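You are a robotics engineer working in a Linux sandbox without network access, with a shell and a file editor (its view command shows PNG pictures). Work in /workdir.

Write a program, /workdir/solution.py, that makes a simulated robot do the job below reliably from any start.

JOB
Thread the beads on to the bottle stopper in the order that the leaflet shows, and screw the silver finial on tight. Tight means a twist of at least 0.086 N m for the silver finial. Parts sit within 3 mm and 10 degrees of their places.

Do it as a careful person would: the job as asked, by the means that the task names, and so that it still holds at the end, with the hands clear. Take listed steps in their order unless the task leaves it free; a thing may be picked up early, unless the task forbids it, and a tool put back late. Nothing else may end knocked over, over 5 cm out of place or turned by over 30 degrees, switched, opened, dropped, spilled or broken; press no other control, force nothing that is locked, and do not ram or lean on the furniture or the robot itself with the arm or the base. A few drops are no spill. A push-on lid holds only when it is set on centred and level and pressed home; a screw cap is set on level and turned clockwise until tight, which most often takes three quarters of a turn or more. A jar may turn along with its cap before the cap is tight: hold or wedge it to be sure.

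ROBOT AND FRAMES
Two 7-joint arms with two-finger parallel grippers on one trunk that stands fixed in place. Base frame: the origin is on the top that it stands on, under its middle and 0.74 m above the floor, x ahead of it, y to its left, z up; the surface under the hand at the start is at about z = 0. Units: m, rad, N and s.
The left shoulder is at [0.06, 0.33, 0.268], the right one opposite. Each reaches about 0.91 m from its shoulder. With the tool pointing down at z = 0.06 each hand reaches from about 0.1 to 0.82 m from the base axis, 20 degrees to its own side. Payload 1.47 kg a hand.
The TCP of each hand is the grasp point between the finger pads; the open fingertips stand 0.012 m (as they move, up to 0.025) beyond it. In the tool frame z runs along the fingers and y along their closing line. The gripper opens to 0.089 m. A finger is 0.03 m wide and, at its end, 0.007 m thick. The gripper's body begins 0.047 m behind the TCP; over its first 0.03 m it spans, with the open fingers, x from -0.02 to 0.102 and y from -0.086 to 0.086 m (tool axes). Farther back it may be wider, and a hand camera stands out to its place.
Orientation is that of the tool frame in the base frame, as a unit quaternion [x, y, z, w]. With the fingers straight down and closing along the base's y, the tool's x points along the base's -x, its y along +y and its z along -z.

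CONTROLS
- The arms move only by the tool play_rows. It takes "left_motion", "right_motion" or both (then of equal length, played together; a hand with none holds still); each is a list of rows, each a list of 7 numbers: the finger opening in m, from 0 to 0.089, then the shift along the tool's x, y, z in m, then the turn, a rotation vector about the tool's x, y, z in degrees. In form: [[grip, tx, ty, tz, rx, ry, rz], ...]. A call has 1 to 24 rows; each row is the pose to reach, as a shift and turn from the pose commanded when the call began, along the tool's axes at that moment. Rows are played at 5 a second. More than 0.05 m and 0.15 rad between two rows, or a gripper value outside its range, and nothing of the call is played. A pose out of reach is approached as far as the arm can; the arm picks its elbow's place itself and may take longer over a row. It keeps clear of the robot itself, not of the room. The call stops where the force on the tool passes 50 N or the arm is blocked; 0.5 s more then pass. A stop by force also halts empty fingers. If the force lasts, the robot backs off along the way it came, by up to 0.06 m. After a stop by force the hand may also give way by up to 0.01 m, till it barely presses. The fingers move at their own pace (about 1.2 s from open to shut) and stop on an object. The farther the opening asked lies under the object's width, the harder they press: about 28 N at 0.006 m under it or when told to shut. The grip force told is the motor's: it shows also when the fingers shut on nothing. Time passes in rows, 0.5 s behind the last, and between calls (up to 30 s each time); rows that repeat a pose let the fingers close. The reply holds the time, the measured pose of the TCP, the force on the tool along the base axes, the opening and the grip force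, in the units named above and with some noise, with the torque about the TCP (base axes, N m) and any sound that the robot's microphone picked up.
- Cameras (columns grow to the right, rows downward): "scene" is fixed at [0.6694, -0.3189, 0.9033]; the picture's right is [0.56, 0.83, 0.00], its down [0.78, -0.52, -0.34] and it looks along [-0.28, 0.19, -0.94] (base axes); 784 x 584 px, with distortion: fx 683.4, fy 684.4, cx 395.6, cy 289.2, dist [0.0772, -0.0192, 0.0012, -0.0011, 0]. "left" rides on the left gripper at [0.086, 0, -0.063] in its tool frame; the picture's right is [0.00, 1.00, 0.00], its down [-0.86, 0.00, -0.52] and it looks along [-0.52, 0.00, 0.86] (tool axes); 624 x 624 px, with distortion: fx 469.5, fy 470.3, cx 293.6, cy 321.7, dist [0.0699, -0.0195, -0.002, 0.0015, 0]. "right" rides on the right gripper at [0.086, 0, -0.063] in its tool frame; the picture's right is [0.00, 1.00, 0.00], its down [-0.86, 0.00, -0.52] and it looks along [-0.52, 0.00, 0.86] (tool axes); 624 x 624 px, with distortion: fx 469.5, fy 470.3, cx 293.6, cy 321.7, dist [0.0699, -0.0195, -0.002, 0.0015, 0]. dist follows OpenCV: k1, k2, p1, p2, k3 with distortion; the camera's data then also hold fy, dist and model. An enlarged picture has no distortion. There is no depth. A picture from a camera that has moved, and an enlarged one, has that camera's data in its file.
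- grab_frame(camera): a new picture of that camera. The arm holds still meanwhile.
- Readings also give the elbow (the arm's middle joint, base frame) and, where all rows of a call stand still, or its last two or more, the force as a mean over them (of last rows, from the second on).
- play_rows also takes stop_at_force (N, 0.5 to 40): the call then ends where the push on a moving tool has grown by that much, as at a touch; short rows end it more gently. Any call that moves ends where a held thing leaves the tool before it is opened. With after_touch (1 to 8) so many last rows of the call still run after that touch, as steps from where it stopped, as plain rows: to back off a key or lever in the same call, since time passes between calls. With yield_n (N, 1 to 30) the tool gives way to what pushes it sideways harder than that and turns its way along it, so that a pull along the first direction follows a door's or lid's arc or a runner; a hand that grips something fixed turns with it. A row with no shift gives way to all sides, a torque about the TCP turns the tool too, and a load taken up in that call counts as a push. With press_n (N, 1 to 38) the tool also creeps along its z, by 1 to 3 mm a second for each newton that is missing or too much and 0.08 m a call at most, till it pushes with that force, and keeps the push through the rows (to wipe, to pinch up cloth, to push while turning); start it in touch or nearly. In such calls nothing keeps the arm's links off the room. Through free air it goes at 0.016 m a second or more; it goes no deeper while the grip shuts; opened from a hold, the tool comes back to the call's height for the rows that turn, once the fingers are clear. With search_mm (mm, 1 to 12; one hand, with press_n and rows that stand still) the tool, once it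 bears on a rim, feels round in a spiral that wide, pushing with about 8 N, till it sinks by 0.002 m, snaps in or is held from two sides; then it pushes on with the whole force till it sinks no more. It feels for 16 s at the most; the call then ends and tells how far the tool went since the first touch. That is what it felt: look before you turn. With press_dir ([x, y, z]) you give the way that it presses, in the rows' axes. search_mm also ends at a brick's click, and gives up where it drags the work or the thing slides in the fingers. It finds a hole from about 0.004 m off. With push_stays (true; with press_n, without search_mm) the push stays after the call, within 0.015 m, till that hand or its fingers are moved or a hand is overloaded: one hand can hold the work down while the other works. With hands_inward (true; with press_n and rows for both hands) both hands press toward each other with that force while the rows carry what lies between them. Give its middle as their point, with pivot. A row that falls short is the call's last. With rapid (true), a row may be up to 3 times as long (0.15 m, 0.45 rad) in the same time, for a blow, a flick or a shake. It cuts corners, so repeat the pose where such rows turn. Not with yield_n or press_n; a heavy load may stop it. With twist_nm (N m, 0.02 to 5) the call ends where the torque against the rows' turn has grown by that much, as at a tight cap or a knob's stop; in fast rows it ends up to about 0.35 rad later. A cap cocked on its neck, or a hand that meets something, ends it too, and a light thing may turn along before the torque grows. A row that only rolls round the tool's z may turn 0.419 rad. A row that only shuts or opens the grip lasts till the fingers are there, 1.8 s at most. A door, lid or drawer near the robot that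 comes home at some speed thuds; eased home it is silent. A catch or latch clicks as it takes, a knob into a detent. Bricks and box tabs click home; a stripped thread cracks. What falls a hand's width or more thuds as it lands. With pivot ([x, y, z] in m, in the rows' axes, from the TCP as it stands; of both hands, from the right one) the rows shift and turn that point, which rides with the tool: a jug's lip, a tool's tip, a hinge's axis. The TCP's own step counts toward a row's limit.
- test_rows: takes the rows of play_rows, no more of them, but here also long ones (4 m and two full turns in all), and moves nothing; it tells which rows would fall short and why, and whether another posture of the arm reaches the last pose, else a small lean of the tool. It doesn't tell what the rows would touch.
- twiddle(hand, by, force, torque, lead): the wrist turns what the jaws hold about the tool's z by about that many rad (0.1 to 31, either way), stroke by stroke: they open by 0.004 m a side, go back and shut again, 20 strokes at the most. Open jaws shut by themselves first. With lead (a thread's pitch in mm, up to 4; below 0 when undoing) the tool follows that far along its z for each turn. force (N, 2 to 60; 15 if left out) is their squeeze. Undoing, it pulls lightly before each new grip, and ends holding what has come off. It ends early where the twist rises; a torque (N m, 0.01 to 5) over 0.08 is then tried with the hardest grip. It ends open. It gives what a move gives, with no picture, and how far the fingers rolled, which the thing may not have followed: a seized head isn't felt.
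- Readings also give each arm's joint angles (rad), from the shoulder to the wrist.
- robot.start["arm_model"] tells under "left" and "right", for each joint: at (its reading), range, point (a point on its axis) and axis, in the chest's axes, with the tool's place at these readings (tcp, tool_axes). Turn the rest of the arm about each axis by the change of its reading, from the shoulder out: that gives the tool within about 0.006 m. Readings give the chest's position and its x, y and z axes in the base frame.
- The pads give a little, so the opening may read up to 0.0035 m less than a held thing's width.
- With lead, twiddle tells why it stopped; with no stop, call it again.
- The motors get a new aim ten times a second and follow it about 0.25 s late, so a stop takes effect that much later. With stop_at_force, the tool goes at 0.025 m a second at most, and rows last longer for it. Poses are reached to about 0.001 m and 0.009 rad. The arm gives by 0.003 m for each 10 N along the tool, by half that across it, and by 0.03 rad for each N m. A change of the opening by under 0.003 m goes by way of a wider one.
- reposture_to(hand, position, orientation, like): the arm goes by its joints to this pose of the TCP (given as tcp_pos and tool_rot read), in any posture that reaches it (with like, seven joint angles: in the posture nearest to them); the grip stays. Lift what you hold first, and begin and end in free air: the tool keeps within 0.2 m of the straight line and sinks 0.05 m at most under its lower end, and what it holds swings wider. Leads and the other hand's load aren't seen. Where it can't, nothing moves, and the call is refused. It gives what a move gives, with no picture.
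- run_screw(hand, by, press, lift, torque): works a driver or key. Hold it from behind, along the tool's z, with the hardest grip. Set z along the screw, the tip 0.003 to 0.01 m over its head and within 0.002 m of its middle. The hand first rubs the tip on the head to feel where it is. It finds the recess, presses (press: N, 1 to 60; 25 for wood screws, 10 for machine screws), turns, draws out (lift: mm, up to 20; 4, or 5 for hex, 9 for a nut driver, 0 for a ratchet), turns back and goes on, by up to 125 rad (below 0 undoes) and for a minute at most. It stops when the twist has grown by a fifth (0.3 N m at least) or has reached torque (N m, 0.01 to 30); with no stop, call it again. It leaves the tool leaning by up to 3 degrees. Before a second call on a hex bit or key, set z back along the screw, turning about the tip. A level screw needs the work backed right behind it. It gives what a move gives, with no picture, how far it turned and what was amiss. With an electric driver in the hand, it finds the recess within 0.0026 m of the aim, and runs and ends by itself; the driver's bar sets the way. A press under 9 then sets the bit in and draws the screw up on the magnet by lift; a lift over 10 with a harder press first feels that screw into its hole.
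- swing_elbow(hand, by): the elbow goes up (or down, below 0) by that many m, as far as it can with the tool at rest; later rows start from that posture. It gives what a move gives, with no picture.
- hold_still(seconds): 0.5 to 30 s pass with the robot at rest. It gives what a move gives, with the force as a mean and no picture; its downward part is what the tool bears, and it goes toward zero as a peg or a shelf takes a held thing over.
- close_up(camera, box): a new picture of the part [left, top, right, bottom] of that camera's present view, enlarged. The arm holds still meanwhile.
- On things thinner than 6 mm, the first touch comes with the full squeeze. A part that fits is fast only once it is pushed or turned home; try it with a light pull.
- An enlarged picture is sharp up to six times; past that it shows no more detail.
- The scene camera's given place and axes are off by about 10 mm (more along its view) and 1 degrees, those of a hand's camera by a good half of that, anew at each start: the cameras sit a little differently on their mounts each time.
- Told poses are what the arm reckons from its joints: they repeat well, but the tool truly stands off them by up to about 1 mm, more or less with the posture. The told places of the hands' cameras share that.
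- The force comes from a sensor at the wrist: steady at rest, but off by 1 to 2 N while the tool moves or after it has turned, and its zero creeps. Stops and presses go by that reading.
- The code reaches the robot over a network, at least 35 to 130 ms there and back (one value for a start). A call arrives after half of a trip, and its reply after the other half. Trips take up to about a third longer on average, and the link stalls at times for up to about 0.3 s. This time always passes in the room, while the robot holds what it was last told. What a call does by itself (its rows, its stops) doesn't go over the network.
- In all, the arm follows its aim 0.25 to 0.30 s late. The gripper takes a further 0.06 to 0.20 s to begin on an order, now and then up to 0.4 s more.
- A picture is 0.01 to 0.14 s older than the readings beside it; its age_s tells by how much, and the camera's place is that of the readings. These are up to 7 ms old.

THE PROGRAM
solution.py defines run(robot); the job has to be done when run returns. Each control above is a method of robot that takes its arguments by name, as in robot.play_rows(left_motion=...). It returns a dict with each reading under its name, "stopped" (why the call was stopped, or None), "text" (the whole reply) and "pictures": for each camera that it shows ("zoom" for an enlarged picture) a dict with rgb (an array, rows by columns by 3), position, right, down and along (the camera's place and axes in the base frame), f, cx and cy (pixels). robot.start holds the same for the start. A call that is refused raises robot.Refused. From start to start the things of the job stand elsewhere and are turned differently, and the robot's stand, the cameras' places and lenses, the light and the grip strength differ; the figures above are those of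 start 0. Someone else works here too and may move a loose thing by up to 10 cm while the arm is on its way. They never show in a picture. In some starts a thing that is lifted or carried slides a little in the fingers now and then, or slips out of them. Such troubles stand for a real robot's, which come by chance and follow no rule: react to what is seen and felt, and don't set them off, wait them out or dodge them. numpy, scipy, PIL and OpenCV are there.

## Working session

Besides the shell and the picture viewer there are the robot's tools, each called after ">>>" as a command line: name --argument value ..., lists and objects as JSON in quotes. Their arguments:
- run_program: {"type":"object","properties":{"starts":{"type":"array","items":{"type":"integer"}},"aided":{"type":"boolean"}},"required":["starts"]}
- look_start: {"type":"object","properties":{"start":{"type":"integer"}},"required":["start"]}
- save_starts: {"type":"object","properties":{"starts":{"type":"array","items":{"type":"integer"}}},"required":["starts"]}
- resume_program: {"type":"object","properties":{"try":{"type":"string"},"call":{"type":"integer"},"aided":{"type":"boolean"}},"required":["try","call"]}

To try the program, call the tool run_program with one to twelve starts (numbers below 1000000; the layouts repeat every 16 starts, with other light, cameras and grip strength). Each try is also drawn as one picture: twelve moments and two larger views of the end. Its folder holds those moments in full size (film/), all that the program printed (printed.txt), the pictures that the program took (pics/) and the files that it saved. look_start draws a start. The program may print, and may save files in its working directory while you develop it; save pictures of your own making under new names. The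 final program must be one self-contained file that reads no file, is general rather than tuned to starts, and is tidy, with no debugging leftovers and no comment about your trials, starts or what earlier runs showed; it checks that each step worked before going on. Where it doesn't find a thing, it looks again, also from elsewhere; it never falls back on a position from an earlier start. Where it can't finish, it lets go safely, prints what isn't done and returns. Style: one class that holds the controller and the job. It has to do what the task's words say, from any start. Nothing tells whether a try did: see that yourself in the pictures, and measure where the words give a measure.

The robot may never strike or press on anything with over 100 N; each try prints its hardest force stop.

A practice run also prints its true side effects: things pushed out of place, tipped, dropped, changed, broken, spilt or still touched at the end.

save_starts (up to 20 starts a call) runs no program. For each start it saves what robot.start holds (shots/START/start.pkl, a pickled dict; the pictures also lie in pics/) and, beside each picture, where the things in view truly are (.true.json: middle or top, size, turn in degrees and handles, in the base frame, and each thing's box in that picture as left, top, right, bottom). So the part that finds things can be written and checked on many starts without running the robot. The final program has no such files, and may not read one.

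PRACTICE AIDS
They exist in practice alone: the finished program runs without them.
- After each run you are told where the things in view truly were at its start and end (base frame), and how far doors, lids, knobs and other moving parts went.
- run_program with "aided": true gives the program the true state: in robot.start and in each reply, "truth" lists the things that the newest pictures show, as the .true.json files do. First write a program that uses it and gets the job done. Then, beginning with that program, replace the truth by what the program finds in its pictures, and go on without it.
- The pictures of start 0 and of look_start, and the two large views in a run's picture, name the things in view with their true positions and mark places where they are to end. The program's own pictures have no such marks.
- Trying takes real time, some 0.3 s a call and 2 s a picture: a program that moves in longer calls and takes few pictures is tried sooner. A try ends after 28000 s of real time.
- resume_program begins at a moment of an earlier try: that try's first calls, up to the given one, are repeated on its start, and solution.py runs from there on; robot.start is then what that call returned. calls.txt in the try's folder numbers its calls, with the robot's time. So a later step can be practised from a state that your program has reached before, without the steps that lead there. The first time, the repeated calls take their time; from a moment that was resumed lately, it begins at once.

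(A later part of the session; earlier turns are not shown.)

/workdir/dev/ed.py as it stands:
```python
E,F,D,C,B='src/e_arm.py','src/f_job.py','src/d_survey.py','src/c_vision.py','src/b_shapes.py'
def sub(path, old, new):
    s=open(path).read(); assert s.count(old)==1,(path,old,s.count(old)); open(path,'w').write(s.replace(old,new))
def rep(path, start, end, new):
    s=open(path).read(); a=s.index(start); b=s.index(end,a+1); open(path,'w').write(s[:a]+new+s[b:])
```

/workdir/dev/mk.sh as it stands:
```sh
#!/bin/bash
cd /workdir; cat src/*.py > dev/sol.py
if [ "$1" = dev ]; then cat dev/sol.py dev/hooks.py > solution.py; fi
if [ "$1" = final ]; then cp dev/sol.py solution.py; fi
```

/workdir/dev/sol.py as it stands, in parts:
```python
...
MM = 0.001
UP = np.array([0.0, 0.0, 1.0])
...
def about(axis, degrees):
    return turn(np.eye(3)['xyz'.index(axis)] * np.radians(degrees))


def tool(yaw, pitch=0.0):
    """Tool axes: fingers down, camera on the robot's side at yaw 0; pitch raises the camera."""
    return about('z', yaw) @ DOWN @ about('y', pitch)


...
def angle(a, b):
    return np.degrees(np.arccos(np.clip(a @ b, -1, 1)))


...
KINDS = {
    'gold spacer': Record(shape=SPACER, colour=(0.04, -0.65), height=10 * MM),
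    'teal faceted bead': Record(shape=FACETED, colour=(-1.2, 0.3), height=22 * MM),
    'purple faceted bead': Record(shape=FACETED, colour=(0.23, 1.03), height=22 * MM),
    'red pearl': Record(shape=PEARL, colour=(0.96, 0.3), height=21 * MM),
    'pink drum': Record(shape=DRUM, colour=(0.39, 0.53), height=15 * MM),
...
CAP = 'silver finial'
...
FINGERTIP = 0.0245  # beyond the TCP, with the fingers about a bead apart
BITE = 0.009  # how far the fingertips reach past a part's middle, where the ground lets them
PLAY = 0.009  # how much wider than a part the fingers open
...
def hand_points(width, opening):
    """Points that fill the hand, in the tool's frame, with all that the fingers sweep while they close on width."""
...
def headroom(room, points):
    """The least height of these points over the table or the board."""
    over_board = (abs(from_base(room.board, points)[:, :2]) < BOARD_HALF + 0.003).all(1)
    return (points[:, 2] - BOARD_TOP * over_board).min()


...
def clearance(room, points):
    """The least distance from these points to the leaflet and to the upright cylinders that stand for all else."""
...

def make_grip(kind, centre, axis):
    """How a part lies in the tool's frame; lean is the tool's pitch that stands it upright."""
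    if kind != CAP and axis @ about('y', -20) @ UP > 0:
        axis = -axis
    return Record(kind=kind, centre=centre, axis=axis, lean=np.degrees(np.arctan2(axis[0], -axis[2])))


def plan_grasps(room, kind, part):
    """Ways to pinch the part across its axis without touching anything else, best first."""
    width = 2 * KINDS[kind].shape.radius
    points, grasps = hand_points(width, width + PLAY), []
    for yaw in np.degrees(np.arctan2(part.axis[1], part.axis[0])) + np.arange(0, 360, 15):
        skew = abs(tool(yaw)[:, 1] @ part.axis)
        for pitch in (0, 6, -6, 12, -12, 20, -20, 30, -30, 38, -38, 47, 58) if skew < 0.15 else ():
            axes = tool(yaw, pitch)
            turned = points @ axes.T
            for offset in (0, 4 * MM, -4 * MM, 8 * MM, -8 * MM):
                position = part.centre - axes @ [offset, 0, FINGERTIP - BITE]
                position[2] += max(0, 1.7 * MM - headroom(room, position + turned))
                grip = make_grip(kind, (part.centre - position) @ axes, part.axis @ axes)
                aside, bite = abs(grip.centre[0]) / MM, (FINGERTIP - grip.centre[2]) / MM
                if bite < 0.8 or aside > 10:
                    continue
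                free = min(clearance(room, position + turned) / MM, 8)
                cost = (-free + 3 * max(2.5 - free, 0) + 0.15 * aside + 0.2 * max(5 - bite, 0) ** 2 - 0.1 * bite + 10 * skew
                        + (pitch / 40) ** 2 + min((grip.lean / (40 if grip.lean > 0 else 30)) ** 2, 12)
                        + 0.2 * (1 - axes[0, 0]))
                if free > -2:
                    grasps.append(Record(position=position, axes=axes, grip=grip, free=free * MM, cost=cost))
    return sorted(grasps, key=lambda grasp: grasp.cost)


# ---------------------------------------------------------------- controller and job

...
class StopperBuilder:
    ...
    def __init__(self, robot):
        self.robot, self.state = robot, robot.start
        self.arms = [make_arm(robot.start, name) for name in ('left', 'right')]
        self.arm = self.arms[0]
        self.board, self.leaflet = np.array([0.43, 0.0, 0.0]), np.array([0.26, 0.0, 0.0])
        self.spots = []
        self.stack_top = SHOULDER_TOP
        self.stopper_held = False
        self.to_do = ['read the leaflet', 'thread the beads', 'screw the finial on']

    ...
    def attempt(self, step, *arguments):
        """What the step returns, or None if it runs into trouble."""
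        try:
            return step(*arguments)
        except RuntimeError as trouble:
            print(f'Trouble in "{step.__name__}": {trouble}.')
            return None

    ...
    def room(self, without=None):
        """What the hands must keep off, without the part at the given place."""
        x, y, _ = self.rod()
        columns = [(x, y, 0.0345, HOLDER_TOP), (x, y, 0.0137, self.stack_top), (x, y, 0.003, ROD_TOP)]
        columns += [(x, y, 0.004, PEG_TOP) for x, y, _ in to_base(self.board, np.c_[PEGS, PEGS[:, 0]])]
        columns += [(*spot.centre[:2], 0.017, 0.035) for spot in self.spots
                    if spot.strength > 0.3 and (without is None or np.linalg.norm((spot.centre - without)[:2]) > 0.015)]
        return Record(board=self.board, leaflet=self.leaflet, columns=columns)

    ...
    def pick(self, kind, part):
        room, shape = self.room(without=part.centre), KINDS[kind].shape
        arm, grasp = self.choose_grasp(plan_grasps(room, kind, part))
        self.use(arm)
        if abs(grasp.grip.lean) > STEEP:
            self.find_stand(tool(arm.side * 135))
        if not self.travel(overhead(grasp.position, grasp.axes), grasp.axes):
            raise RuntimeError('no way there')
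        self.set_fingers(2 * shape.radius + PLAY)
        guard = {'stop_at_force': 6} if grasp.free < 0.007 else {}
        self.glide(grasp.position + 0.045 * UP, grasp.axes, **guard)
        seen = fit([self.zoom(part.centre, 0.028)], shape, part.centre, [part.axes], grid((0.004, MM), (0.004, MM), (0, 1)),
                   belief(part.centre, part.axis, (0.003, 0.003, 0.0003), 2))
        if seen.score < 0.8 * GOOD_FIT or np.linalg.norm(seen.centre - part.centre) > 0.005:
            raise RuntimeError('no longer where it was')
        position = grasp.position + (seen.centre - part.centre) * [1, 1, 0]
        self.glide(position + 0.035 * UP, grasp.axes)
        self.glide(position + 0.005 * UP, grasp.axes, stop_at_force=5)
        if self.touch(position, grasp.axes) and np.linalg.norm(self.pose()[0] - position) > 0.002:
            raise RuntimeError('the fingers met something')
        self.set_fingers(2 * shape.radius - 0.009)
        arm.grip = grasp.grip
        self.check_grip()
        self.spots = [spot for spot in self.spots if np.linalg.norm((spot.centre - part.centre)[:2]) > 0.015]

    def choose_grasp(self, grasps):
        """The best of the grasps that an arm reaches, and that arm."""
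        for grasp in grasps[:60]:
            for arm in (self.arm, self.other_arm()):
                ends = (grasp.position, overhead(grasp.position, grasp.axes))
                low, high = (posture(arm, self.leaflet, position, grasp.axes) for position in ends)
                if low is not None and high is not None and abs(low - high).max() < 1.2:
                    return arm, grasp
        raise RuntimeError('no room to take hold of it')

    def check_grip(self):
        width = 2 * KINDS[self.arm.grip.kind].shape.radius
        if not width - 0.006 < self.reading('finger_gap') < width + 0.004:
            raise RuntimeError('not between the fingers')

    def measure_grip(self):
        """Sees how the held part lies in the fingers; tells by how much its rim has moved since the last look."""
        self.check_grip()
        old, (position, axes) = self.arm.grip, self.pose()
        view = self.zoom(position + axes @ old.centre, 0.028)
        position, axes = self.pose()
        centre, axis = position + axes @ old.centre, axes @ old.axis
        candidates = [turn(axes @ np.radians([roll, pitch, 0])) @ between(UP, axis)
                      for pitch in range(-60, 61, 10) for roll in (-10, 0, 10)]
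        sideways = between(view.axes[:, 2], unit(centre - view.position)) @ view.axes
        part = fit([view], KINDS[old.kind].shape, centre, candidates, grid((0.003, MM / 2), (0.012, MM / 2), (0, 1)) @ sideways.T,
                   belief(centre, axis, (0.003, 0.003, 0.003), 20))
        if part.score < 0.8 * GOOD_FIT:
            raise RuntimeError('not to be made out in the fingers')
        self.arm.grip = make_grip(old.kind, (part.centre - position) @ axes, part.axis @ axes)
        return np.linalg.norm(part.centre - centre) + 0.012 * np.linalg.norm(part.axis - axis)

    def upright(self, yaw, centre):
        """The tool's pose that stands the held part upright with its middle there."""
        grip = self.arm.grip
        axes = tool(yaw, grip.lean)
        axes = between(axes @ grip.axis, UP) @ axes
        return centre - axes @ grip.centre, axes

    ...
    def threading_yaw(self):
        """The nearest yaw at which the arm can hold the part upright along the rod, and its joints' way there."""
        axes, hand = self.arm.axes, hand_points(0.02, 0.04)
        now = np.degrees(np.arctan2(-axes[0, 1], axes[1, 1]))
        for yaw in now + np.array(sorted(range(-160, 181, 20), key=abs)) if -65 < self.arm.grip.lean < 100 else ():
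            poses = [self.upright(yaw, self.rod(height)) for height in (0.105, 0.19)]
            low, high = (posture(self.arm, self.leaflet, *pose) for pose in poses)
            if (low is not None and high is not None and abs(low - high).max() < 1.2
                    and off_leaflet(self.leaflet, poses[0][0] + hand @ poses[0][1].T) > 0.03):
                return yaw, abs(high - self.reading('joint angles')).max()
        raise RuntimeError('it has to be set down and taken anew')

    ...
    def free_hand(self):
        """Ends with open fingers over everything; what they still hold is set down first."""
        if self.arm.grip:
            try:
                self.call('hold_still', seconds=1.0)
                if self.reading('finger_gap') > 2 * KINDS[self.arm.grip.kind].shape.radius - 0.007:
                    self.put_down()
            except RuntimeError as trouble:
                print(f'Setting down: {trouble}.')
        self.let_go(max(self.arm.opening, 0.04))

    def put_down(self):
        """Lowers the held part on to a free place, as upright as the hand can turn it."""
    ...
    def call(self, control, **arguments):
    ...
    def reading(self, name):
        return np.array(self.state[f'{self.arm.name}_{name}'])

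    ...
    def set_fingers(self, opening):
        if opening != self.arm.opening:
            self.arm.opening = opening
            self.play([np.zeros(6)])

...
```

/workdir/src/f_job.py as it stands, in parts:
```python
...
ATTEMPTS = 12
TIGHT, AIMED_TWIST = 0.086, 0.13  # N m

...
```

```bash
cd /workdir && sed -i 's/TIGHT, AIMED_TWIST = 0.086, 0.13 /TIGHT, AIMED_TWIST = 0.086, 0.15 /' src/f_job.py && bash dev/mk.sh dev; sleep 200; wc -l dev/mc0.txt; grep -E "NOGRASP|REGRASP" dev/mc0.txt | cut -c1-150; grep -c "free -" dev/mc0.txt
```

```text
300 dev/mc0.txt
0 teal 90 az -165 [455. 203.  21.] rod 178 at 70 leaf 170 nb 31 NOGRASP 0
7 silv 180 az -166 [476.  88.  21.] rod 83 at 10 leaf 180 nb 130 REGRASP ok lean -180 free 8.0 j2 0.4 j3 -0.1
8 teal 48 az 87 [338. -52.  21.] rod 81 at -135 leaf 40 nb 28 NOGRASP 0
16 silv 180 az 25 [428. 111.  21.] rod 52 at 51 leaf 151 nb 115 REGRASP ok lean 168 free 8.0 j2 0.2 j3 -0.2
26 silv 180 az 92 [328. -47.  21.] rod 116 at -125 leaf 33 nb 156 REGRASP ok lean -180 free 8.0 j2 0.3 j3 -0.0
37 silv 180 az -24 [383.  -4.  21.] rod 80 at -98 leaf 85 nb 113 REGRASP ok lean 180 free 8.0 j2 0.3 j3 -0.0
44 pink 90 az -124 [ 444. -187.   22.] rod 148 at -71 leaf 172 nb 32 NOGRASP 0
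47 silv 180 az -22 [439. -19.  21.] rod 84 at -59 leaf 173 nb 82 REGRASP ok lean 180 free 8.0 j2 0.4 j3 -0.0
49 silv 180 az -40 [457. 152.  21.] rod 176 at 69 leaf 181 nb 27 REGRASP ok lean 180 free 4.8 j2 0.2 j3 -0.2
56 teal 90 az -29 [488. 243.  21.] rod 199 at 62 leaf 226 nb 33 NOGRASP 0
62 silv 106 az -85 [531. -35.  13.] rod 173 at -39 leaf 234 nb 67 REGRASP ok lean 106 free 8.0 j2 0.7 j3 0.0
63 silv 180 az 136 [516. -56.  21.] rod 125 at -15 leaf 256 nb 120 REGRASP ok lean -180 free 8.0 j2 0.7 j3 -0.0
65 silv 106 az 171 [460.  -5.  21.] rod 69 at -18 leaf 197 nb 125 REGRASP ok lean -112 free 8.0 j2 0.5 j3 0.0
75 silv 106 az 41 [338.  73.  21.] rod 62 at 157 leaf 60 nb 183 REGRASP ok lean 126 free 1.4 j2 0.1 j3 -0.1
83 gold 0 az 0 [531.  83.   5.] rod 137 at 5 leaf 236 nb 29 NOGRASP 0
93 silv 106 az -62 [500. -43.  21.] rod 152 at -46 leaf 203 nb 44 REGRASP ok lean 106 free 2.6 j2 0.6 j3 0.0
96 whit 90 az -42 [306. -20.  12.] rod 100 at -153 leaf 13 nb 29 NOGRASP 0
102 silv 180 az 100 [575.  52.  13.] rod 180 at -1 leaf 277 nb 173 REGRASP ok lean -180 free 8.0 j2 0.6 j3 -0.1
104 silv 180 az -29 [427. -51.  21.] rod 94 at -70 leaf 154 nb 74 REGRASP ok lean -180 free 8.0 j2 0.5 j3 -0.0
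106 silv 180 az -9 [466.  91.  21.] rod 71 at 5 leaf 201 nb 139 REGRASP ok lean 174 free 8.0 j2 0.4 j3 -0.1
117 silv 180 az 85 [421.  84.  21.] rod 63 at 66 leaf 147 nb 103 REGRASP ok lean 168 free 8.0 j2 0.3 j3 -0.1
136 silv 180 az 66 [398. -83.  21.] rod 96 at -88 leaf 137 nb 91 REGRASP ok lean -180 free 8.0 j2 0.5 j3 -0.0
140 gold 90 az 96 [311.   2.  10.] rod 88 at -161 leaf 15 nb 201 NOGRASP 0
148 silv 106 az -100 [346.  37.  21.] rod 67 at 137 leaf 73 nb 163 REGRASP ok lean 118 free 6.4 j2 0.1 j3 0.1
158 gold 90 az 145 [439.  63.  19.] rod 57 at 39 leaf 163 nb 66 NOGRASP 0
172 silv 180 az -117 [568.  28.  13.] rod 180 at -15 leaf 286 nb 135 REGRASP ok lean -180 free 8.0 j2 0.7 j3 -0.1
179 gold 0 az 0 [ 317. -194.    5.] rod 192 at -114 leaf 45 nb 106 NOGRASP 0
181 pink 0 az 0 [534.  -1.   8.] rod 139 at 4 leaf 249 nb 148 NOGRASP 9
188 teal 90 az 122 [439.  57.  21.] rod 52 at 32 leaf 179 nb 123 NOGRASP 0
194 pink 90 az -113 [374. 198.  22.] rod 136 at 99 leaf 101 nb 36 NOGRASP 0
207 teal 48 az -125 [383. 114.  21.] rod 69 at 100 leaf 101 nb 27 NOGRASP 0
224 teal 48 az 117 [447. -14.  21.] rod 58 at 26 leaf 150 nb 108 NOGRASP 0
226 pink 90 az -147 [326.   4.  22.] rod 86 at 143 leaf 34 nb 143 REGRASP ok lean -70 free 8.0 j2 0.2 j3 -0.0
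237 gold 90 az 157 [384.  18.  18.] rod 48 at -103 leaf 111 nb 134 NOGRASP 0
247 silv 180 az 39 [ 377. -133.   21.] rod 125 at -98 leaf 74 nb 101 REGRASP ok lean 180 free 8.0 j2 0.6 j3 -0.0
250 silv 180 az 151 [421.  14.  21.] rod 48 at 57 leaf 140 nb 118 REGRASP ok lean 168 free 5.6 j2 0.3 j3 0.0
259 gold 0 az 0 [534. -66.   5.] rod 156 at -27 leaf 268 nb 39 NOGRASP 0
260 gold 0 az 0 [321.  34.   5.] rod 78 at 162 leaf 42 nb 59 NOGRASP 0
263 whit 90 az 11 [322. -72.  12.] rod 127 at -125 leaf 57 nb 35 NOGRASP 0
290 silv 106 az -33 [530. -97.  13.] rod 144 at -21 leaf 249 nb 109 REGRASP ok lean 106 free 8.0 j2 0.8 j3 -0.0
6
```

```bash
cd /workdir && python3 - <<'EOF'
import sys; sys.path.insert(0,'dev')
from ed import *
s=open(E).read(); a=s.index('def make_grip')
s=s[:a]+'''def make_grip(kind, centre, axis):
    """How a part lies in the tool's frame; lean is the tool's pitch that stands it upright."""
    if kind != CAP and axis @ about('y', -20) @ UP > 0:
        axis = -axis
    lean = (np.degrees(np.arctan2(axis[0], -axis[2])) + 140) % 360 - 140
    return Record(kind=kind, centre=centre, axis=axis, lean=lean, threadable=-65 < lean < 100 and abs(axis[1]) < 0.3)


def plan_grasps(room, kind, part):
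    """Ways to pinch the part without touching anything else, best first; the last only serve to move it."""
    body, grasps = KINDS[kind].shape.point @ part.axes.T, []
    for yaw in np.degrees(np.arctan2(part.axis[1], part.axis[0])) + np.arange(0, 360, 15):
        skew, width = abs(tool(yaw)[:, 1] @ part.axis), 2 * abs(body @ tool(yaw)[:, 1]).max()
        points = hand_points(width, width + PLAY)
        for pitch in (0, 6, -6, 12, -12, 20, -20, 30, -30, 38, -38, 47, 58):
            axes = tool(yaw, pitch)
            turned = points @ axes.T
            for offset in MM * np.array([0, 4, -4, 8, -8, 11, -11]):
                position = part.centre - axes @ [offset, 0, FINGERTIP - BITE]
                position[2] += max(0, 1.7 * MM - headroom(room, position + turned))
                grip = make_grip(kind, (part.centre - position) @ axes, part.axis @ axes)
                aside, bite = abs(grip.centre[0]) / MM, (FINGERTIP - grip.centre[2]) / MM
                if bite < 0.8 or aside > 11.5:
                    continue
                free = min(clearance(room, position + turned) / MM, 8)
                lean_cost = min((grip.lean / (40 if grip.lean > 0 else 30)) ** 2, 12)
                cost = (-free + 3 * max(2.5 - free, 0) + 0.15 * aside + 2 * max(aside - 9, 0) + (pitch / 40) ** 2
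                        + 0.2 * max(5 - bite, 0) ** 2 - 0.1 * bite + 0.2 * (1 - axes[0, 0])
                        + (lean_cost + 40 * skew if grip.threadable else 18 + 8 * skew * (1 - skew)))
                if free > -2:
                    grasps.append(Record(position=position, axes=axes, grip=grip, width=width, free=free * MM, cost=cost))
    return sorted(grasps, key=lambda grasp: grasp.cost)
'''
open(E,'w').write(s)
sub(F,'0.017, 0.035)','0.015, 0.035)')
sub(F,'if -65 < self.arm.grip.lean < 100 else ():','if self.arm.grip.threadable else ():')
sub(F,'''        self.set_fingers(2 * shape.radius + PLAY)
        guard''','''        self.set_fingers(grasp.width + PLAY)
        guard''')
sub(F,'''        position = grasp.position + (seen.centre - part.centre) * [1, 1, 0]
''','''        position = grasp.position + (seen.centre - part.centre) * [1, 1, 0]
        self.failed_grasps.append(grasp)
''')
sub(F,'''        self.set_fingers(2 * shape.radius - 0.009)
        arm.grip = grasp.grip
        self.check_grip()
''','''        self.set_fingers(2 * shape.radius - 0.009 if grasp.grip.threadable else 0.002)
        arm.grip = grasp.grip
        self.check_grip()
        self.failed_grasps.pop()
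''')
sub(F,'''        for grasp in grasps[:60]:
''','''        for failed in self.failed_grasps:
            grasps = [grasp for grasp in grasps if np.linalg.norm(grasp.position - failed.position) > 0.015
                      or angle(grasp.axes[:, 0], failed.axes[:, 0]) > 20] or grasps
        for grasp in grasps[:150]:
''')
sub(F,'''        self.spots = []
''','''        self.spots, self.failed_grasps = [], []
''')
rep(F,'    def check_grip','    def measure_grip','''    def holding(self):
        return self.arm.grip and self.reading('finger_gap') > self.arm.opening + 0.0025

    def check_grip(self):
        if not self.holding():
            raise RuntimeError(f'the {self.arm.grip.kind} is not between the fingers')

''')
sub(F,'''        if self.arm.grip:
            try:
                self.call('hold_still', seconds=1.0)
                if self.reading('finger_gap') > 2 * KINDS[self.arm.grip.kind].shape.radius - 0.007:
                    self.put_down()
            except RuntimeError as trouble:
                print(f'Setting down: {trouble}.')
''','''        if self.arm.grip:
            self.call('hold_still', seconds=1.0)
        if self.holding():
            self.attempt(self.put_down)
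''')
EOF
bash dev/mk.sh dev; (python3 dev/mc.py 0 150 > dev/mc0.txt 2>&1 &) ; python3 dev/mc.py 1 150 > dev/mc1.txt 2>&1; sleep 5;  wc -l dev/mc[01].txt; cat dev/mc[01].txt | grep -E "NOGRASP|REGRASP|rror" | grep -v "silv 180" | cut -c1-150; cat dev/mc[01].txt | grep -c "free -"
```

```text
  150 dev/mc0.txt
  150 dev/mc1.txt
  300 total
0 teal 90 az -165 [455. 203.  21.] rod 178 at 70 leaf 170 nb 31 REGRASP ok lean 90 free 8.0 j2 0.2 j3 -0.3
28 whit 90 az -87 [ 404. -156.   20.] rod 174 at -87 leaf 131 nb 76 REGRASP ok lean -36 free 8.0 j2 0.6 j3 -0.0
44 pink 90 az -124 [ 444. -187.   22.] rod 148 at -71 leaf 172 nb 32 REGRASP ok lean -7 free 6.7 j2 0.8 j3 -0.0
56 teal 90 az -29 [488. 243.  21.] rod 199 at 62 leaf 226 nb 33 REGRASP ok lean -28 free 8.0 j2 0.3 j3 -0.4
65 silv 106 az 171 [460.  -5.  21.] rod 69 at -18 leaf 197 nb 125 REGRASP ok lean -112 free 8.0 j2 0.5 j3 0.0
75 silv 106 az 41 [338.  73.  21.] rod 62 at 157 leaf 60 nb 183 REGRASP ok lean 168 free 8.0 j2 0.0 j3 0.0
83 gold 0 az 0 [531.  83.   5.] rod 137 at 5 leaf 236 nb 29 NOGRASP 0
84 whit 90 az 38 [466.  -2.  20.] rod 101 at -46 leaf 166 nb 73 REGRASP ok lean 27 free 8.0 j2 0.4 j3 0.0
96 whit 90 az -42 [306. -20.  12.] rod 100 at -153 leaf 13 nb 29 NOGRASP 0
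137 whit 50 az -64 [ 404. -172.   20.] rod 119 at -85 leaf 137 nb 75 REGRASP ok lean 17 free 7.6 j2 0.7 j3 -0.0
140 gold 90 az 96 [311.   2.  10.] rod 88 at -161 leaf 15 nb 201 REGRASP ok lean 96 free 8.0 j2 0.2 j3 -0.0
148 silv 106 az -100 [346.  37.  21.] rod 67 at 137 leaf 73 nb 163 REGRASP ok lean 180 free 8.0 j2 0.2 j3 -0.0
56 silv 90 az -124 [485.  77.  20.] rod 148 at 52 leaf 191 nb 30 REGRASP ok lean 90 free 6.2 j2 0.4 j3 -0.1
73 gold 90 az 83 [441.  14.  19.] rod 47 at 14 leaf 165 nb 56 REGRASP ok lean 84 free 4.9 j2 0.4 j3 0.0
98 silv 106 az -162 [452. 110.  21.] rod 63 at 25 leaf 155 nb 120 REGRASP ok lean -118 free 8.0 j2 0.4 j3 -0.2
135 teal 48 az -94 [277.  49.  13.] rod 121 at 167 leaf 13 nb 151 REGRASP ok lean 6 free 7.4 j2 0.0 j3 -0.0
137 whit 90 az 136 [ 407. -110.   20.] rod 126 at -85 leaf 113 nb 71 REGRASP ok lean 14 free 8.0 j2 0.6 j3 -0.0
144 pink 0 az 0 [322.  12.   8.] rod 98 at -138 leaf 46 nb 172 NOGRASP 0
1
```

>>> run_program --starts '[0,1,3,6,8,9,10,11,12,13,14,15]' --aided true

```text
start 0: the program ran to its end; ended at 479 s after 328 calls; force stops 0; side effects: none; picture: runs/025_start0/film.png
truly, at the start (base frame, m): gold spacer bead middle [0.392, -0.325, 0.005], turned 166.0 degrees; teal faceted bead middle [0.351, 0.074, 0.019], turned -80.0 degrees; white pearl bead middle [0.396, -0.235, 0.019], turned 55.0 degrees; pink drum bead middle [0.523, -0.081, 0.016], turned -9.0 degrees; gold spacer bead middle [0.331, -0.097, 0.013], turned 28.0 degrees; silver finial middle [0.472, -0.05, 0.021], turned 58.0 degrees; bottle stopper middle [0.395, -0.06, 0.085], turned 90.0 degrees; stopper leaflet middle [0.181, -0.005, 0.133], turned 87.0 degrees; bead board middle [0.425, -0.06, 0.029], turned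 90.0 degrees; red pearl bead middle [0.475, 0.085, 0.019], turned 90.0 degrees; purple faceted bead middle [0.475, -0.205, 0.019], turned 90.0 degrees
truly, at the end (base frame, m): gold spacer bead middle [0.394, -0.061, 0.145], turned 156.0 degrees; teal faceted bead middle [0.394, -0.061, 0.093], turned -80.0 degrees; white pearl bead middle [0.394, -0.061, 0.114], turned 57.0 degrees; pink drum bead middle [0.394, -0.061, 0.132], turned -4.0 degrees; gold spacer bead middle [0.394, -0.061, 0.077], turned 23.0 degrees; silver finial middle [0.394, -0.061, 0.163], turned -15.0 degrees; purple faceted bead middle [0.474, -0.205, 0.019], turned 90.0 degrees
The leaflet shows: gold spacer, teal faceted bead, white pearl, pink drum, gold spacer.
The finial bears a twist of 0.21 N m.
Done.

start 1: the program ran to its end; ended at 561 s after 383 calls; force stops 0; side effects: none; picture: runs/025_start1/film.png
truly, at the start (base frame, m): gold spacer bead middle [0.395, -0.025, 0.013], turned 59.0 degrees; teal faceted bead middle [0.543, 0.153, 0.013], turned -90.0 degrees; white pearl bead middle [0.345, 0.163, 0.019], turned -44.0 degrees; pink drum bead middle [0.506, 0.096, 0.016], turned 159.0 degrees; gold spacer bead middle [0.579, 0.116, 0.005], turned -47.0 degrees; silver finial middle [0.408, 0.155, 0.021], turned 60.0 degrees; stopper leaflet middle [0.198, -0.032, 0.133], turned 90.0 degrees; red pearl bead middle [0.475, 0.235, 0.019], turned 90.0 degrees; bottle stopper middle [0.395, 0.09, 0.085], turned 90.0 degrees; purple faceted bead middle [0.475, -0.055, 0.019], turned 90.0 degrees; bead board middle [0.425, 0.09, 0.029], turned 90.0 degrees
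truly, at the end (base frame, m): gold spacer bead middle [0.396, 0.09, 0.077], turned 65.0 degrees; teal faceted bead middle [0.396, 0.09, 0.093], turned -25.0 degrees; white pearl bead middle [0.396, 0.091, 0.114], turned -50.0 degrees; pink drum bead middle [0.395, 0.09, 0.132], turned 142.0 degrees; gold spacer bead middle [0.395, 0.09, 0.145], turned -70.0 degrees; silver finial middle [0.396, 0.09, 0.163], turned -99.0 degrees; red pearl bead middle [0.475, 0.235, 0.019], turned 90.0 degrees
The leaflet shows: gold spacer, teal faceted bead, white pearl, pink drum, gold spacer.
Trouble in "fetch": the silver finial was not found.
The finial bears a twist of 0.19 N m.
Done.

start 3: the program ran to its end; ended at 467 s after 313 calls; force stops 0; side effects: none; picture: runs/025_start3/film.png
truly, at the start (base frame, m): gold spacer bead middle [0.505, 0.041, 0.013], turned 174.0 degrees; teal faceted bead middle [0.479, -0.02, 0.019], turned 12.0 degrees; white pearl bead middle [0.346, -0.136, 0.019], turned -156.0 degrees; pink drum bead middle [0.424, -0.14, 0.016], turned 53.0 degrees; gold spacer bead middle [0.556, 0.094, 0.005], turned 40.0 degrees; silver finial middle [0.469, 0.255, 0.013], turned -84.0 degrees; purple faceted bead middle [0.475, -0.155, 0.019], turned 90.0 degrees; bottle stopper middle [0.395, -0.01, 0.085], turned 90.0 degrees; stopper leaflet middle [0.171, 0.045, 0.133], turned 88.0 degrees; red pearl bead middle [0.475, 0.135, 0.019], turned 90.0 degrees; bead board middle [0.425, -0.01, 0.029], turned 90.0 degrees
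truly, at the end (base frame, m): teal faceted bead middle [0.394, -0.01, 0.093], turned 6.0 degrees; white pearl bead middle [0.394, -0.01, 0.114], turned -157.0 degrees; pink drum bead middle [0.394, -0.01, 0.132], turned 41.0 degrees; gold spacer bead middle [0.394, -0.01, 0.145], turned 42.0 degrees; silver finial middle [0.394, -0.01, 0.163], turned 146.0 degrees; purple faceted bead middle [0.475, -0.155, 0.019], turned 90.0 degrees
The leaflet shows: gold spacer, teal faceted bead, white pearl, pink drum, gold spacer.
The finial bears a twist of 0.26 N m.
Done.

start 6: the program ran to its end; ended at 554 s after 388 calls; force stops 0; side effects: none; picture: runs/025_start6/film.png
truly, at the start (base frame, m): gold spacer bead middle [0.469, 0.085, 0.013], turned 48.0 degrees; teal faceted bead middle [0.346, -0.027, 0.019], turned -77.0 degrees; white pearl bead middle [0.495, -0.164, 0.011], turned -64.0 degrees; pink drum bead middle [0.395, -0.038, 0.016], turned 33.0 degrees; gold spacer bead middle [0.574, 0.243, 0.005], turned -137.0 degrees; silver finial middle [0.515, 0.083, 0.021], turned 172.0 degrees; bottle stopper middle [0.395, 0.09, 0.085], turned 90.0 degrees; red pearl bead middle [0.475, 0.235, 0.019], turned 90.0 degrees; stopper leaflet middle [0.193, -0.013, 0.133], turned 95.0 degrees; purple faceted bead middle [0.475, -0.055, 0.019], turned 90.0 degrees; bead board middle [0.425, 0.09, 0.029], turned 90.0 degrees
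truly, at the end (base frame, m): gold spacer bead middle [0.396, 0.09, 0.077], turned 44.0 degrees; teal faceted bead middle [0.395, 0.09, 0.093], turned -77.0 degrees; white pearl bead middle [0.395, 0.09, 0.114], turned -70.0 degrees; pink drum bead middle [0.395, 0.09, 0.132], turned 42.0 degrees; gold spacer bead middle [0.395, 0.09, 0.145], turned -131.0 degrees; silver finial middle [0.395, 0.09, 0.163], turned 96.0 degrees; red pearl bead middle [0.475, 0.235, 0.019], turned 90.0 degrees
The leaflet shows: gold spacer, teal faceted bead, white pearl, pink drum, gold spacer.
Trouble in "fetch": stopped in row 7 (left hand): the held thing left the tool; the commanded pose is now the measured one.
The finial bears a twist of 0.19 N m.
Done.

start 8: the program ran to its end; ended at 1108 s after 746 calls; force stops 0; side effects: none; picture: runs/025_start8/film.png
truly, at the start (base frame, m): gold spacer bead middle [0.426, -0.196, 0.013], turned 42.0 degrees; teal faceted bead middle [0.355, 0.136, 0.019], turned -73.0 degrees; white pearl bead middle [0.422, 0.065, 0.019], turned -28.0 degrees; pink drum bead middle [0.55, -0.102, 0.008], turned 113.0 degrees; gold spacer bead middle [0.406, -0.068, 0.013], turned -76.0 degrees; silver finial middle [0.328, -0.109, 0.021], turned -138.0 degrees; bottle stopper middle [0.395, -0.01, 0.085], turned 90.0 degrees; stopper leaflet middle [0.169, 0.022, 0.133], turned 90.0 degrees; red pearl bead middle [0.475, 0.135, 0.019], turned 90.0 degrees; purple faceted bead middle [0.475, -0.155, 0.019], turned 90.0 degrees; bead board middle [0.425, -0.01, 0.029], turned 90.0 degrees
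truly, at the end (base frame, m): gold spacer bead middle [0.397, -0.009, 0.145], turned 48.0 degrees; teal faceted bead middle [0.397, -0.009, 0.093], turned -73.0 degrees; white pearl bead middle [0.397, -0.009, 0.114], turned -11.0 degrees; pink drum bead middle [0.397, -0.009, 0.132], turned 110.0 degrees; gold spacer bead middle [0.397, -0.009, 0.077], turned -77.0 degrees; silver finial middle [0.397, -0.009, 0.163], turned 85.0 degrees; purple faceted bead middle [0.477, -0.154, 0.019], turned 90.0 degrees
The leaflet shows: gold spacer, teal faceted bead, white pearl, pink drum, gold spacer.
Trouble in "fetch": no longer where it was.
Trouble in "fetch": no longer where it was.
Trouble in "fetch": no longer where it was.
Trouble in "fetch": no longer where it was.
Trouble in "fetch": no longer where it was.
Trouble in "fetch": no longer where it was.
Trouble in "fetch": no longer where it was.
Trouble in "fetch": no longer where it was.
Trouble in "fetch": no longer where it was.
The finial bears a twist of 0.19 N m.
Done.

start 9: the program ran to its end; ended at 480 s after 334 calls; force stops 0; side effects: none; picture: runs/025_start9/film.png
truly, at the start (base frame, m): gold spacer bead middle [0.431, 0.161, 0.013], turned -56.0 degrees; teal faceted bead middle [0.439, 0.306, 0.011], turned -15.0 degrees; white pearl bead middle [0.365, 0.087, 0.019], turned 80.0 degrees; pink drum bead middle [0.519, 0.189, 0.016], turned -84.0 degrees; gold spacer bead middle [0.381, -0.122, 0.013], turned 164.0 degrees; silver finial middle [0.557, 0.112, 0.013], turned 170.0 degrees; red pearl bead middle [0.475, 0.185, 0.019], turned 90.0 degrees; bottle stopper middle [0.395, 0.04, 0.085], turned 90.0 degrees; purple faceted bead middle [0.475, -0.105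, 0.019], turned 90.0 degrees; stopper leaflet middle [0.187, 0.038, 0.133], turned 93.0 degrees; bead board middle [0.425, 0.04, 0.029], turned 90.0 degrees
truly, at the end (base frame, m): gold spacer bead middle [0.394, 0.039, 0.077], turned -58.0 degrees; teal faceted bead middle [0.394, 0.039, 0.093], turned -13.0 degrees; white pearl bead middle [0.393, 0.039, 0.114], turned 85.0 degrees; pink drum bead middle [0.393, 0.039, 0.132], turned -84.0 degrees; gold spacer bead middle [0.394, 0.039, 0.145], turned 165.0 degrees; silver finial middle [0.394, 0.039, 0.163], turned 77.0 degrees; red pearl bead middle [0.474, 0.185, 0.019], turned 90.0 degrees
The leaflet shows: gold spacer, teal faceted bead, white pearl, pink drum, gold spacer.
The finial bears a twist of 0.20 N m.
Done.

start 10: the program ran to its end; ended at 459 s after 315 calls; force stops 0; side effects: none; picture: runs/025_start10/film.png
truly, at the start (base frame, m): gold spacer bead middle [0.358, 0.1, 0.013], turned -20.0 degrees; teal faceted bead middle [0.469, -0.041, 0.019], turned 35.0 degrees; white pearl bead middle [0.519, 0.016, 0.019], turned -20.0 degrees; pink drum bead middle [0.56, -0.078, 0.008], turned -164.0 degrees; gold spacer bead middle [0.576, -0.126, 0.005], turned 111.0 degrees; silver finial middle [0.563, 0.1, 0.013], turned 109.0 degrees; bottle stopper middle [0.395, -0.01, 0.085], turned 90.0 degrees; stopper leaflet middle [0.187, 0.0, 0.133], turned 91.0 degrees; purple faceted bead middle [0.475, -0.155, 0.019], turned 90.0 degrees; red pearl bead middle [0.475, 0.135, 0.019], turned 90.0 degrees; bead board middle [0.425, -0.01, 0.029], turned 90.0 degrees
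truly, at the end (base frame, m): gold spacer bead middle [0.397, -0.01, 0.077], turned 13.0 degrees; teal faceted bead middle [0.396, -0.01, 0.093], turned 23.0 degrees; white pearl bead middle [0.396, -0.01, 0.114], turned -12.0 degrees; pink drum bead middle [0.396, -0.01, 0.132], turned 173.0 degrees; gold spacer bead middle [0.396, -0.01, 0.145], turned 101.0 degrees; silver finial middle [0.396, -0.01, 0.163], turned -56.0 degrees; purple faceted bead middle [0.476, -0.155, 0.019], turned 90.0 degrees
The leaflet shows: gold spacer, teal faceted bead, white pearl, pink drum, gold spacer.
The finial bears a twist of 0.29 N m.
Done.

start 11: the program ran to its end; ended at 564 s after 386 calls; force stops 0; side effects: none; picture: runs/025_start11/film.png
truly, at the start (base frame, m): gold spacer bead middle [0.353, 0.036, 0.013], turned -41.0 degrees; teal faceted bead middle [0.364, -0.065, 0.019], turned 103.0 degrees; white pearl bead middle [0.421, -0.271, 0.011], turned -56.0 degrees; pink drum bead middle [0.389, -0.13, 0.016], turned -87.0 degrees; gold spacer bead middle [0.398, 0.057, 0.013], turned 107.0 degrees; silver finial middle [0.56, 0.062, 0.013], turned -117.0 degrees; bottle stopper middle [0.395, -0.01, 0.085], turned 90.0 degrees; stopper leaflet middle [0.179, 0.036, 0.133], turned 89.0 degrees; red pearl bead middle [0.475, 0.135, 0.019], turned 90.0 degrees; bead board middle [0.425, -0.01, 0.029], turned 90.0 degrees; purple faceted bead middle [0.475, -0.155, 0.019], turned 90.0 degrees
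truly, at the end (base frame, m): gold spacer bead middle [0.396, -0.009, 0.077], turned -37.0 degrees; teal faceted bead middle [0.396, -0.009, 0.093], turned 111.0 degrees; white pearl bead middle [0.396, -0.009, 0.114], turned 170.0 degrees; pink drum bead middle [0.396, -0.009, 0.132], turned -83.0 degrees; gold spacer bead middle [0.396, -0.009, 0.145], turned 106.0 degrees; silver finial middle [0.396, -0.01, 0.163], turned -169.0 degrees; purple faceted bead middle [0.475, -0.155, 0.019], turned 90.0 degrees
The leaflet shows: gold spacer, teal faceted bead, white pearl, pink drum, gold spacer.
Trouble in "fetch": no way to the stopper.
Trouble in "new": stopped in row 9 (right hand): the held thing left the tool; the commanded pose is now the measured one.
The finial bears a twist of 0.17 N m.
Done.

start 12: the program ran to its end; ended at 558 s after 401 calls; force stops 0; side effects: none; picture: runs/025_start12/film.png
truly, at the start (base frame, m): gold spacer bead middle [0.476, 0.198, 0.013], turned -92.0 degrees; teal faceted bead middle [0.576, -0.072, 0.011], turned 83.0 degrees; white pearl bead middle [0.566, 0.072, 0.011], turned 143.0 degrees; pink drum bead middle [0.493, -0.056, 0.016], turned 10.0 degrees; gold spacer bead middle [0.509, 0.089, 0.013], turned -159.0 degrees; silver finial middle [0.415, 0.234, 0.013], turned 125.0 degrees; bottle stopper middle [0.395, -0.01, 0.085], turned 90.0 degrees; stopper leaflet middle [0.194, -0.042, 0.133], turned 95.0 degrees; bead board middle [0.425, -0.01, 0.029], turned 90.0 degrees; purple faceted bead middle [0.475, -0.155, 0.019], turned 90.0 degrees; red pearl bead middle [0.475, 0.135, 0.019], turned 90.0 degrees
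truly, at the end (base frame, m): gold spacer bead middle [0.396, -0.01, 0.145], turned 11.0 degrees; teal faceted bead middle [0.396, -0.01, 0.093], turned 76.0 degrees; white pearl bead middle [0.396, -0.01, 0.114], turned -165.0 degrees; pink drum bead middle [0.396, -0.01, 0.132], turned 13.0 degrees; gold spacer bead middle [0.396, -0.01, 0.077], turned -143.0 degrees; silver finial middle [0.396, -0.01, 0.163], turned 61.0 degrees; purple faceted bead middle [0.475, -0.155, 0.019], turned 90.0 degrees
The leaflet shows: gold spacer, teal faceted bead, white pearl, pink drum, gold spacer.
Trouble in "fetch": stopped in row 9 (left hand): the held thing left the tool; the commanded pose is now the measured one.
The finial bears a twist of 0.16 N m.
Done.

start 13: the program ran to its end; ended at 721 s after 485 calls; force stops 0; side effects: bead teal on the floor; picture: runs/025_start13/film.png
truly, at the start (base frame, m): gold spacer bead middle [0.364, -0.002, 0.013], turned -35.0 degrees; teal faceted bead middle [0.566, 0.079, 0.011], turned -53.0 degrees; white pearl bead middle [0.58, 0.22, 0.011], turned -91.0 degrees; pink drum bead middle [0.572, 0.161, 0.008], turned -112.0 degrees; gold spacer bead middle [0.399, 0.288, 0.013], turned -90.0 degrees; silver finial middle [0.45, 0.298, 0.021], turned -11.0 degrees; bottle stopper middle [0.395, 0.09, 0.085], turned 90.0 degrees; purple faceted bead middle [0.475, -0.055, 0.019], turned 90.0 degrees; bead board middle [0.425, 0.09, 0.029], turned 90.0 degrees; red pearl bead middle [0.475, 0.235, 0.019], turned 90.0 degrees; stopper leaflet middle [0.19, 0.0, 0.133], turned 91.0 degrees
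truly, at the end (base frame, m): gold spacer bead middle [0.396, 0.089, 0.077], turned -20.0 degrees; white pearl bead middle [0.58, 0.22, 0.011], turned -91.0 degrees; pink drum bead middle [0.572, 0.161, 0.008], turned -112.0 degrees; gold spacer bead middle [0.399, 0.288, 0.013], turned -90.0 degrees; silver finial middle [0.45, 0.298, 0.021], turned -11.0 degrees; red pearl bead middle [0.475, 0.235, 0.019], turned 90.0 degrees
The leaflet shows: gold spacer, teal faceted bead, white pearl, pink drum, gold spacer.
Trouble in "fetch": stopped in row 12 (left hand): the held thing left the tool; the commanded pose is now the measured one.
Trouble in "fetch": the teal faceted bead was not found.
Trouble in "fetch": the teal faceted bead was not found.
Trouble in "fetch": the teal faceted bead was not found.
Trouble in "fetch": the teal faceted bead was not found.
Trouble in "fetch": the teal faceted bead was not found.
Trouble in "fetch": the teal faceted bead was not found.
Trouble in "fetch": the teal faceted bead was not found.
Trouble in "fetch": the teal faceted bead was not found.
Trouble in "fetch": the teal faceted bead was not found.
Trouble in "fetch": the teal faceted bead was not found.
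Trouble in "fetch": the teal faceted bead was not found.
Stopped: the teal faceted bead did not get on to the stopper.
Not done: thread the teal faceted bead, thread the white pearl, thread the pink drum, thread the gold spacer, screw the finial on tight.

start 14: the program ran to its end; ended at 576 s after 382 calls; force stops 0; side effects: none; picture: runs/025_start14/film.png
truly, at the start (base frame, m): gold spacer bead middle [0.388, -0.055, 0.013], turned 90.0 degrees; teal faceted bead middle [0.367, 0.09, 0.019], turned 128.0 degrees; white pearl bead middle [0.396, -0.27, 0.011], turned 104.0 degrees; pink drum bead middle [0.535, -0.179, 0.012], turned 91.0 degrees; gold spacer bead middle [0.363, 0.039, 0.013], turned -51.0 degrees; silver finial middle [0.564, 0.104, 0.013], turned -177.0 degrees; bottle stopper middle [0.395, -0.01, 0.085], turned 90.0 degrees; stopper leaflet middle [0.179, 0.011, 0.133], turned 85.0 degrees; red pearl bead middle [0.475, 0.135, 0.019], turned 90.0 degrees; bead board middle [0.425, -0.01, 0.029], turned 90.0 degrees; purple faceted bead middle [0.475, -0.155, 0.019], turned 90.0 degrees
truly, at the end (base frame, m): gold spacer bead middle [0.396, -0.009, 0.077], turned 101.0 degrees; teal faceted bead middle [0.396, -0.01, 0.093], turned 130.0 degrees; white pearl bead middle [0.396, -0.01, 0.114], turned 92.0 degrees; pink drum bead middle [0.396, -0.01, 0.132], turned 84.0 degrees; gold spacer bead middle [0.396, -0.01, 0.145], turned -49.0 degrees; silver finial middle [0.396, -0.01, 0.163], turned 109.0 degrees; purple faceted bead middle [0.475, -0.155, 0.019], turned 90.0 degrees
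The leaflet shows: gold spacer, teal faceted bead, white pearl, pink drum, gold spacer.
Trouble in "fetch": no longer where it was.
The finial bears a twist of 0.20 N m.
Done.

start 15: the program ran to its end; ended at 472 s after 334 calls; force stops 0; side effects: none; picture: runs/025_start15/film.png
truly, at the start (base frame, m): gold spacer bead middle [0.491, 0.176, 0.013], turned 16.0 degrees; teal faceted bead middle [0.504, 0.122, 0.019], turned 14.0 degrees; white pearl bead middle [0.41, 0.032, 0.019], turned -9.0 degrees; pink drum bead middle [0.351, -0.013, 0.016], turned 164.0 degrees; gold spacer bead middle [0.532, -0.08, 0.009], turned 120.0 degrees; silver finial middle [0.37, 0.241, 0.021], turned -38.0 degrees; stopper leaflet middle [0.195, -0.02, 0.133], turned 87.0 degrees; bottle stopper middle [0.395, 0.09, 0.085], turned 90.0 degrees; purple faceted bead middle [0.475, -0.055, 0.019], turned 90.0 degrees; red pearl bead middle [0.475, 0.235, 0.019], turned 90.0 degrees; bead board middle [0.425, 0.09, 0.029], turned 90.0 degrees
truly, at the end (base frame, m): gold spacer bead middle [0.393, 0.089, 0.077], turned 24.0 degrees; teal faceted bead middle [0.394, 0.09, 0.093], turned -1.0 degrees; white pearl bead middle [0.394, 0.09, 0.114], turned -3.0 degrees; pink drum bead middle [0.394, 0.09, 0.132], turned 164.0 degrees; gold spacer bead middle [0.394, 0.09, 0.145], turned 114.0 degrees; silver finial middle [0.394, 0.089, 0.163], turned -126.0 degrees; red pearl bead middle [0.474, 0.235, 0.019], turned 90.0 degrees
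The leaflet shows: gold spacer, teal faceted bead, white pearl, pink drum, gold spacer.
The finial bears a twist of 0.23 N m.
Done.
```

```bash
cd /workdir && echo == 8; grep -E "inspect|choose|pick" runs/025_start8/dbg.txt | sed -n '1,9p;28,34p' | cut -c1-200; echo == 1; grep -B1 -A0 -E "silver finial #.* spot|survey" runs/025_start1/dbg.txt | grep -v see_ | cut -c1-260; echo == 11; grep -B5 -A8 "no way to the stopper" runs/025_start11/dbg.txt | cut -c1-220 | head -14; echo == 13; grep -B6 -A1 "STOP.*left the tool" runs/025_start13/dbg.txt | cut -c1-220; for s in 6 12; do echo == $s; grep -B3 -A8 "STOP.*left the tool" runs/025_start$s/dbg.txt | grep -E "STOP|inspect|choose" | cut -c1-200; done
```

```text
== 8
   75/ 121 r inspect gold spacer #56 spot [410. -66.] sc 0.66 c [409.1 -68.1  13.2] tilt 1 az -63 err gold [ 3.1 -0.1  0.2] tilt 0
   75/ 122 r choose_grasp right yaw -93 tilt 0 lean -1 grip [ 0.  0. 21.] free 7.2 cost -6.8 (best -6.8 of 200)
   84/ 133 r pick FAIL no longer where it was 0.17 call 60
  146/ 225 r inspect gold spacer #104 spot [410. -66.] sc 0.65 c [409.1 -68.1  13. ] tilt 1 az -70 err gold [ 3.1 -0.1  0. ] tilt 0
  146/ 226 r choose_grasp right yaw -100 tilt 0 lean -1 grip [ 4.  -0.  21.2] free 8.0 cost -6.8 (best -6.8 of 189)
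  154/ 233 r pick FAIL no longer where it was 0.33 call 108
  217/ 318 r inspect gold spacer #152 spot [408. -66.] sc 0.66 c [409.1 -68.   13.1] tilt 1 az -64 err gold [3.1 0.  0.1] tilt 0
  217/ 319 r choose_grasp right yaw -94 tilt 0 lean -1 grip [ 0.   0.  21.1] free 7.6 cost -7.0 (best -7.0 of 203)
  226/ 327 r pick FAIL no longer where it was 0.18 call 156
  708/ 964 r inspect gold spacer #488 spot [410. -70.] sc 0.52 c [408.8 -68.2  12.9] tilt 1 az -54 err gold [ 2.8 -0.2 -0.1] tilt 0
  708/ 964 r choose_grasp right yaw -54 tilt 0 lean -1 grip [ 4.  -0.  21.3] free 8.0 cost -6.7 (best -6.7 of 188)
  722/ 978 r pick last look 0.35 shift [ 0.3 -0.1  0. ] gap 20.7 force 22
  751/1022 l inspect teal faceted bead #520 spot [356. 134.] sc 0.76 c [356.5 136.2  19.6] tilt 0 az -115 err teal [1.5 0.2 0.6] tilt 0
  751/1024 l choose_grasp left yaw -160 tilt 0 lean -0 grip [ 0.   0.  15.5] free 8.0 cost -8.8 (best -8.8 of 1745)
  769/1037 l pick last look 0.73 shift [ 0.2 -0.1 -0.1] gap 25.8 force 22
  796/1076 l inspect white pearl #551 spot [424.  66.] sc 0.80 0.28 c [423.3  65.2  19.1] tilt 1 az -68 err whit [1.3 0.2 0.1] tilt 0
== 1
   63/  99 l survey board [426.1  89.2  -0.2] leaf [297.  -33.    0.3] pu(476,-56)0.89 wh(346,164)0.84 te(544,152)0.84 pi(506,94)0.83 re(476,234)0.82 go(396,-28)0.75 wh(410,156)0.73 go(576,116)0.67 wh(298,162)0.23
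--
  291/ 439 l inspect silver finial #211 spot [258. 174.] sc  NONE
  299/ 455 l inspect silver finial #220 spot [302.  84.] sc 0.20 0.19 NONE
  310/ 474 r inspect silver finial #230 spot [302. -90.] sc 0.20 0.21 NONE
  320/ 491 l inspect silver finial #240 spot [304. 248.] sc 0.13 0.13 NONE
--
  359/ 542 r survey board [425.9  88.1  -0.2] leaf [297.  -32.5   0.5] pu(476,-56)0.90 re(476,234)0.82 wh(410,156)0.70 wh(358,276)0.30 wh(518,266)0.29 wh(260,-266)0.27 wh(256,302)0.25 wh(260,-312)0.25 wh(342,-276)0.24 wh(532,-282)0.24 wh(298,164)0.23
--
  380/ 575 l inspect silver finial #282 spot [410. 156.] sc 0.31 0.69 c [409.3 154.4  20.5] tilt 0 az 151 err silv [ 1.3 -0.6 -0.5] tilt 0
== 11
  167/ 278 r see_stand [395.8  -9.4] 0.59
  172/ 282 r call  j1 0.24
  173/ 283 r call  j1 0.24
  180/ 292 r touch short [-0.2 -0.5  0.3] F [ 0.1  0.4 -0.2]
  182/ 294 r pick last look 0.59 0.66 shift [-0.4 -0.1 -0.1] gap 23.2 force 27
  182/ 294 r carry FAIL no way to the stopper  call 129
  195/ 310 r call play_rows #133 STOP stopped in row 9 (right hand): the held thing left the tool; the commanded pose is now the measured one |heard: thud
  195/ 310 r put_down FAIL stopped in row 9 (right hand): the held thing left the tool; the commanded pose is now the measured one  call 133
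  201/ 317 r see_stand [395.6  -9.3] 0.59
  207/ 325 r see_stand [395.7  -9. ] 0.63
  210/ 330 r see_on_stack white pearl #145 0.63 0.10 NONE [  2.1   1.4 112.4]
  235/ 359 l see_stand [395.8  -8.6] 0.58
  235/ 359 l survey board [425.8  -8.6   0. ] leaf [277.5  35.5  -1.5] pi(390,-128)0.87 pu(476,-154)0.86 wh(456,-390)0.84 re(476,136)0.82 go(400,56)0.71 wh(562,62)0.54 wh(518,268)0.29 wh(620,-410)0.29 wh(276,-108)0.28 wh
  236/ 362 l see_stand [395.5  -8.7] 0.59
== 13
  110/ 164 r see_stand [396.5  89.4] 0.61
  113/ 168 r see_on_stack gold spacer #78 0.61 0.58 [ 0.8 -0.1 77.4] err gold [1.3 0.3 0.4] tilt 0
  122/ 185 l inspect teal faceted bead #88 spot [566.  78.] sc 0.77 c [566.2  78.9  10.8] tilt 1 az 50 err teal [ 0.2 -0.1 -0.2] tilt 0
  122/ 188 l choose_grasp left yaw -130 tilt 0 lean 1 grip [ 0.   0.  15.5] free 8.0 cost -8.8 (best -8.8 of 1837)
  138/ 201 l touch short [-0.3  0.5 -0.3] F [ 0.2 -0.1 -0.1]
  140/ 203 l pick last look 0.78 shift [0.2 1.  0. ] gap 25.5 force 28
  143/ 207 l call play_rows #97 STOP stopped in row 12 (left hand): the held thing left the tool; the commanded pose is now the measured one |heard: thud, thud, thud, thud
  143/ 207 l carry FAIL stopped in row 12 (left hand): the held thing left the tool; the commanded pose is now the measured one  call 97
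== 6
  290/ 471 l choose_grasp left yaw 132 tilt 0 lean -0 grip [ 0.   0.  15.5] free 8.0 cost -8.8 (best -8.8 of 1827)
  307/ 490 l call play_rows #227 STOP stopped in row 7 (left hand): the held thing left the tool; the commanded pose is now the measured one
== 12
  265/ 410 l choose_grasp left yaw -127 tilt 0 lean 0 grip [ 0.   0.  21.7] free 8.0 cost -7.2 (best -7.2 of 536)
  281/ 427 l call play_rows #208 STOP stopped in row 9 (left hand): the held thing left the tool; the commanded pose is now the measured one |heard: thud
```

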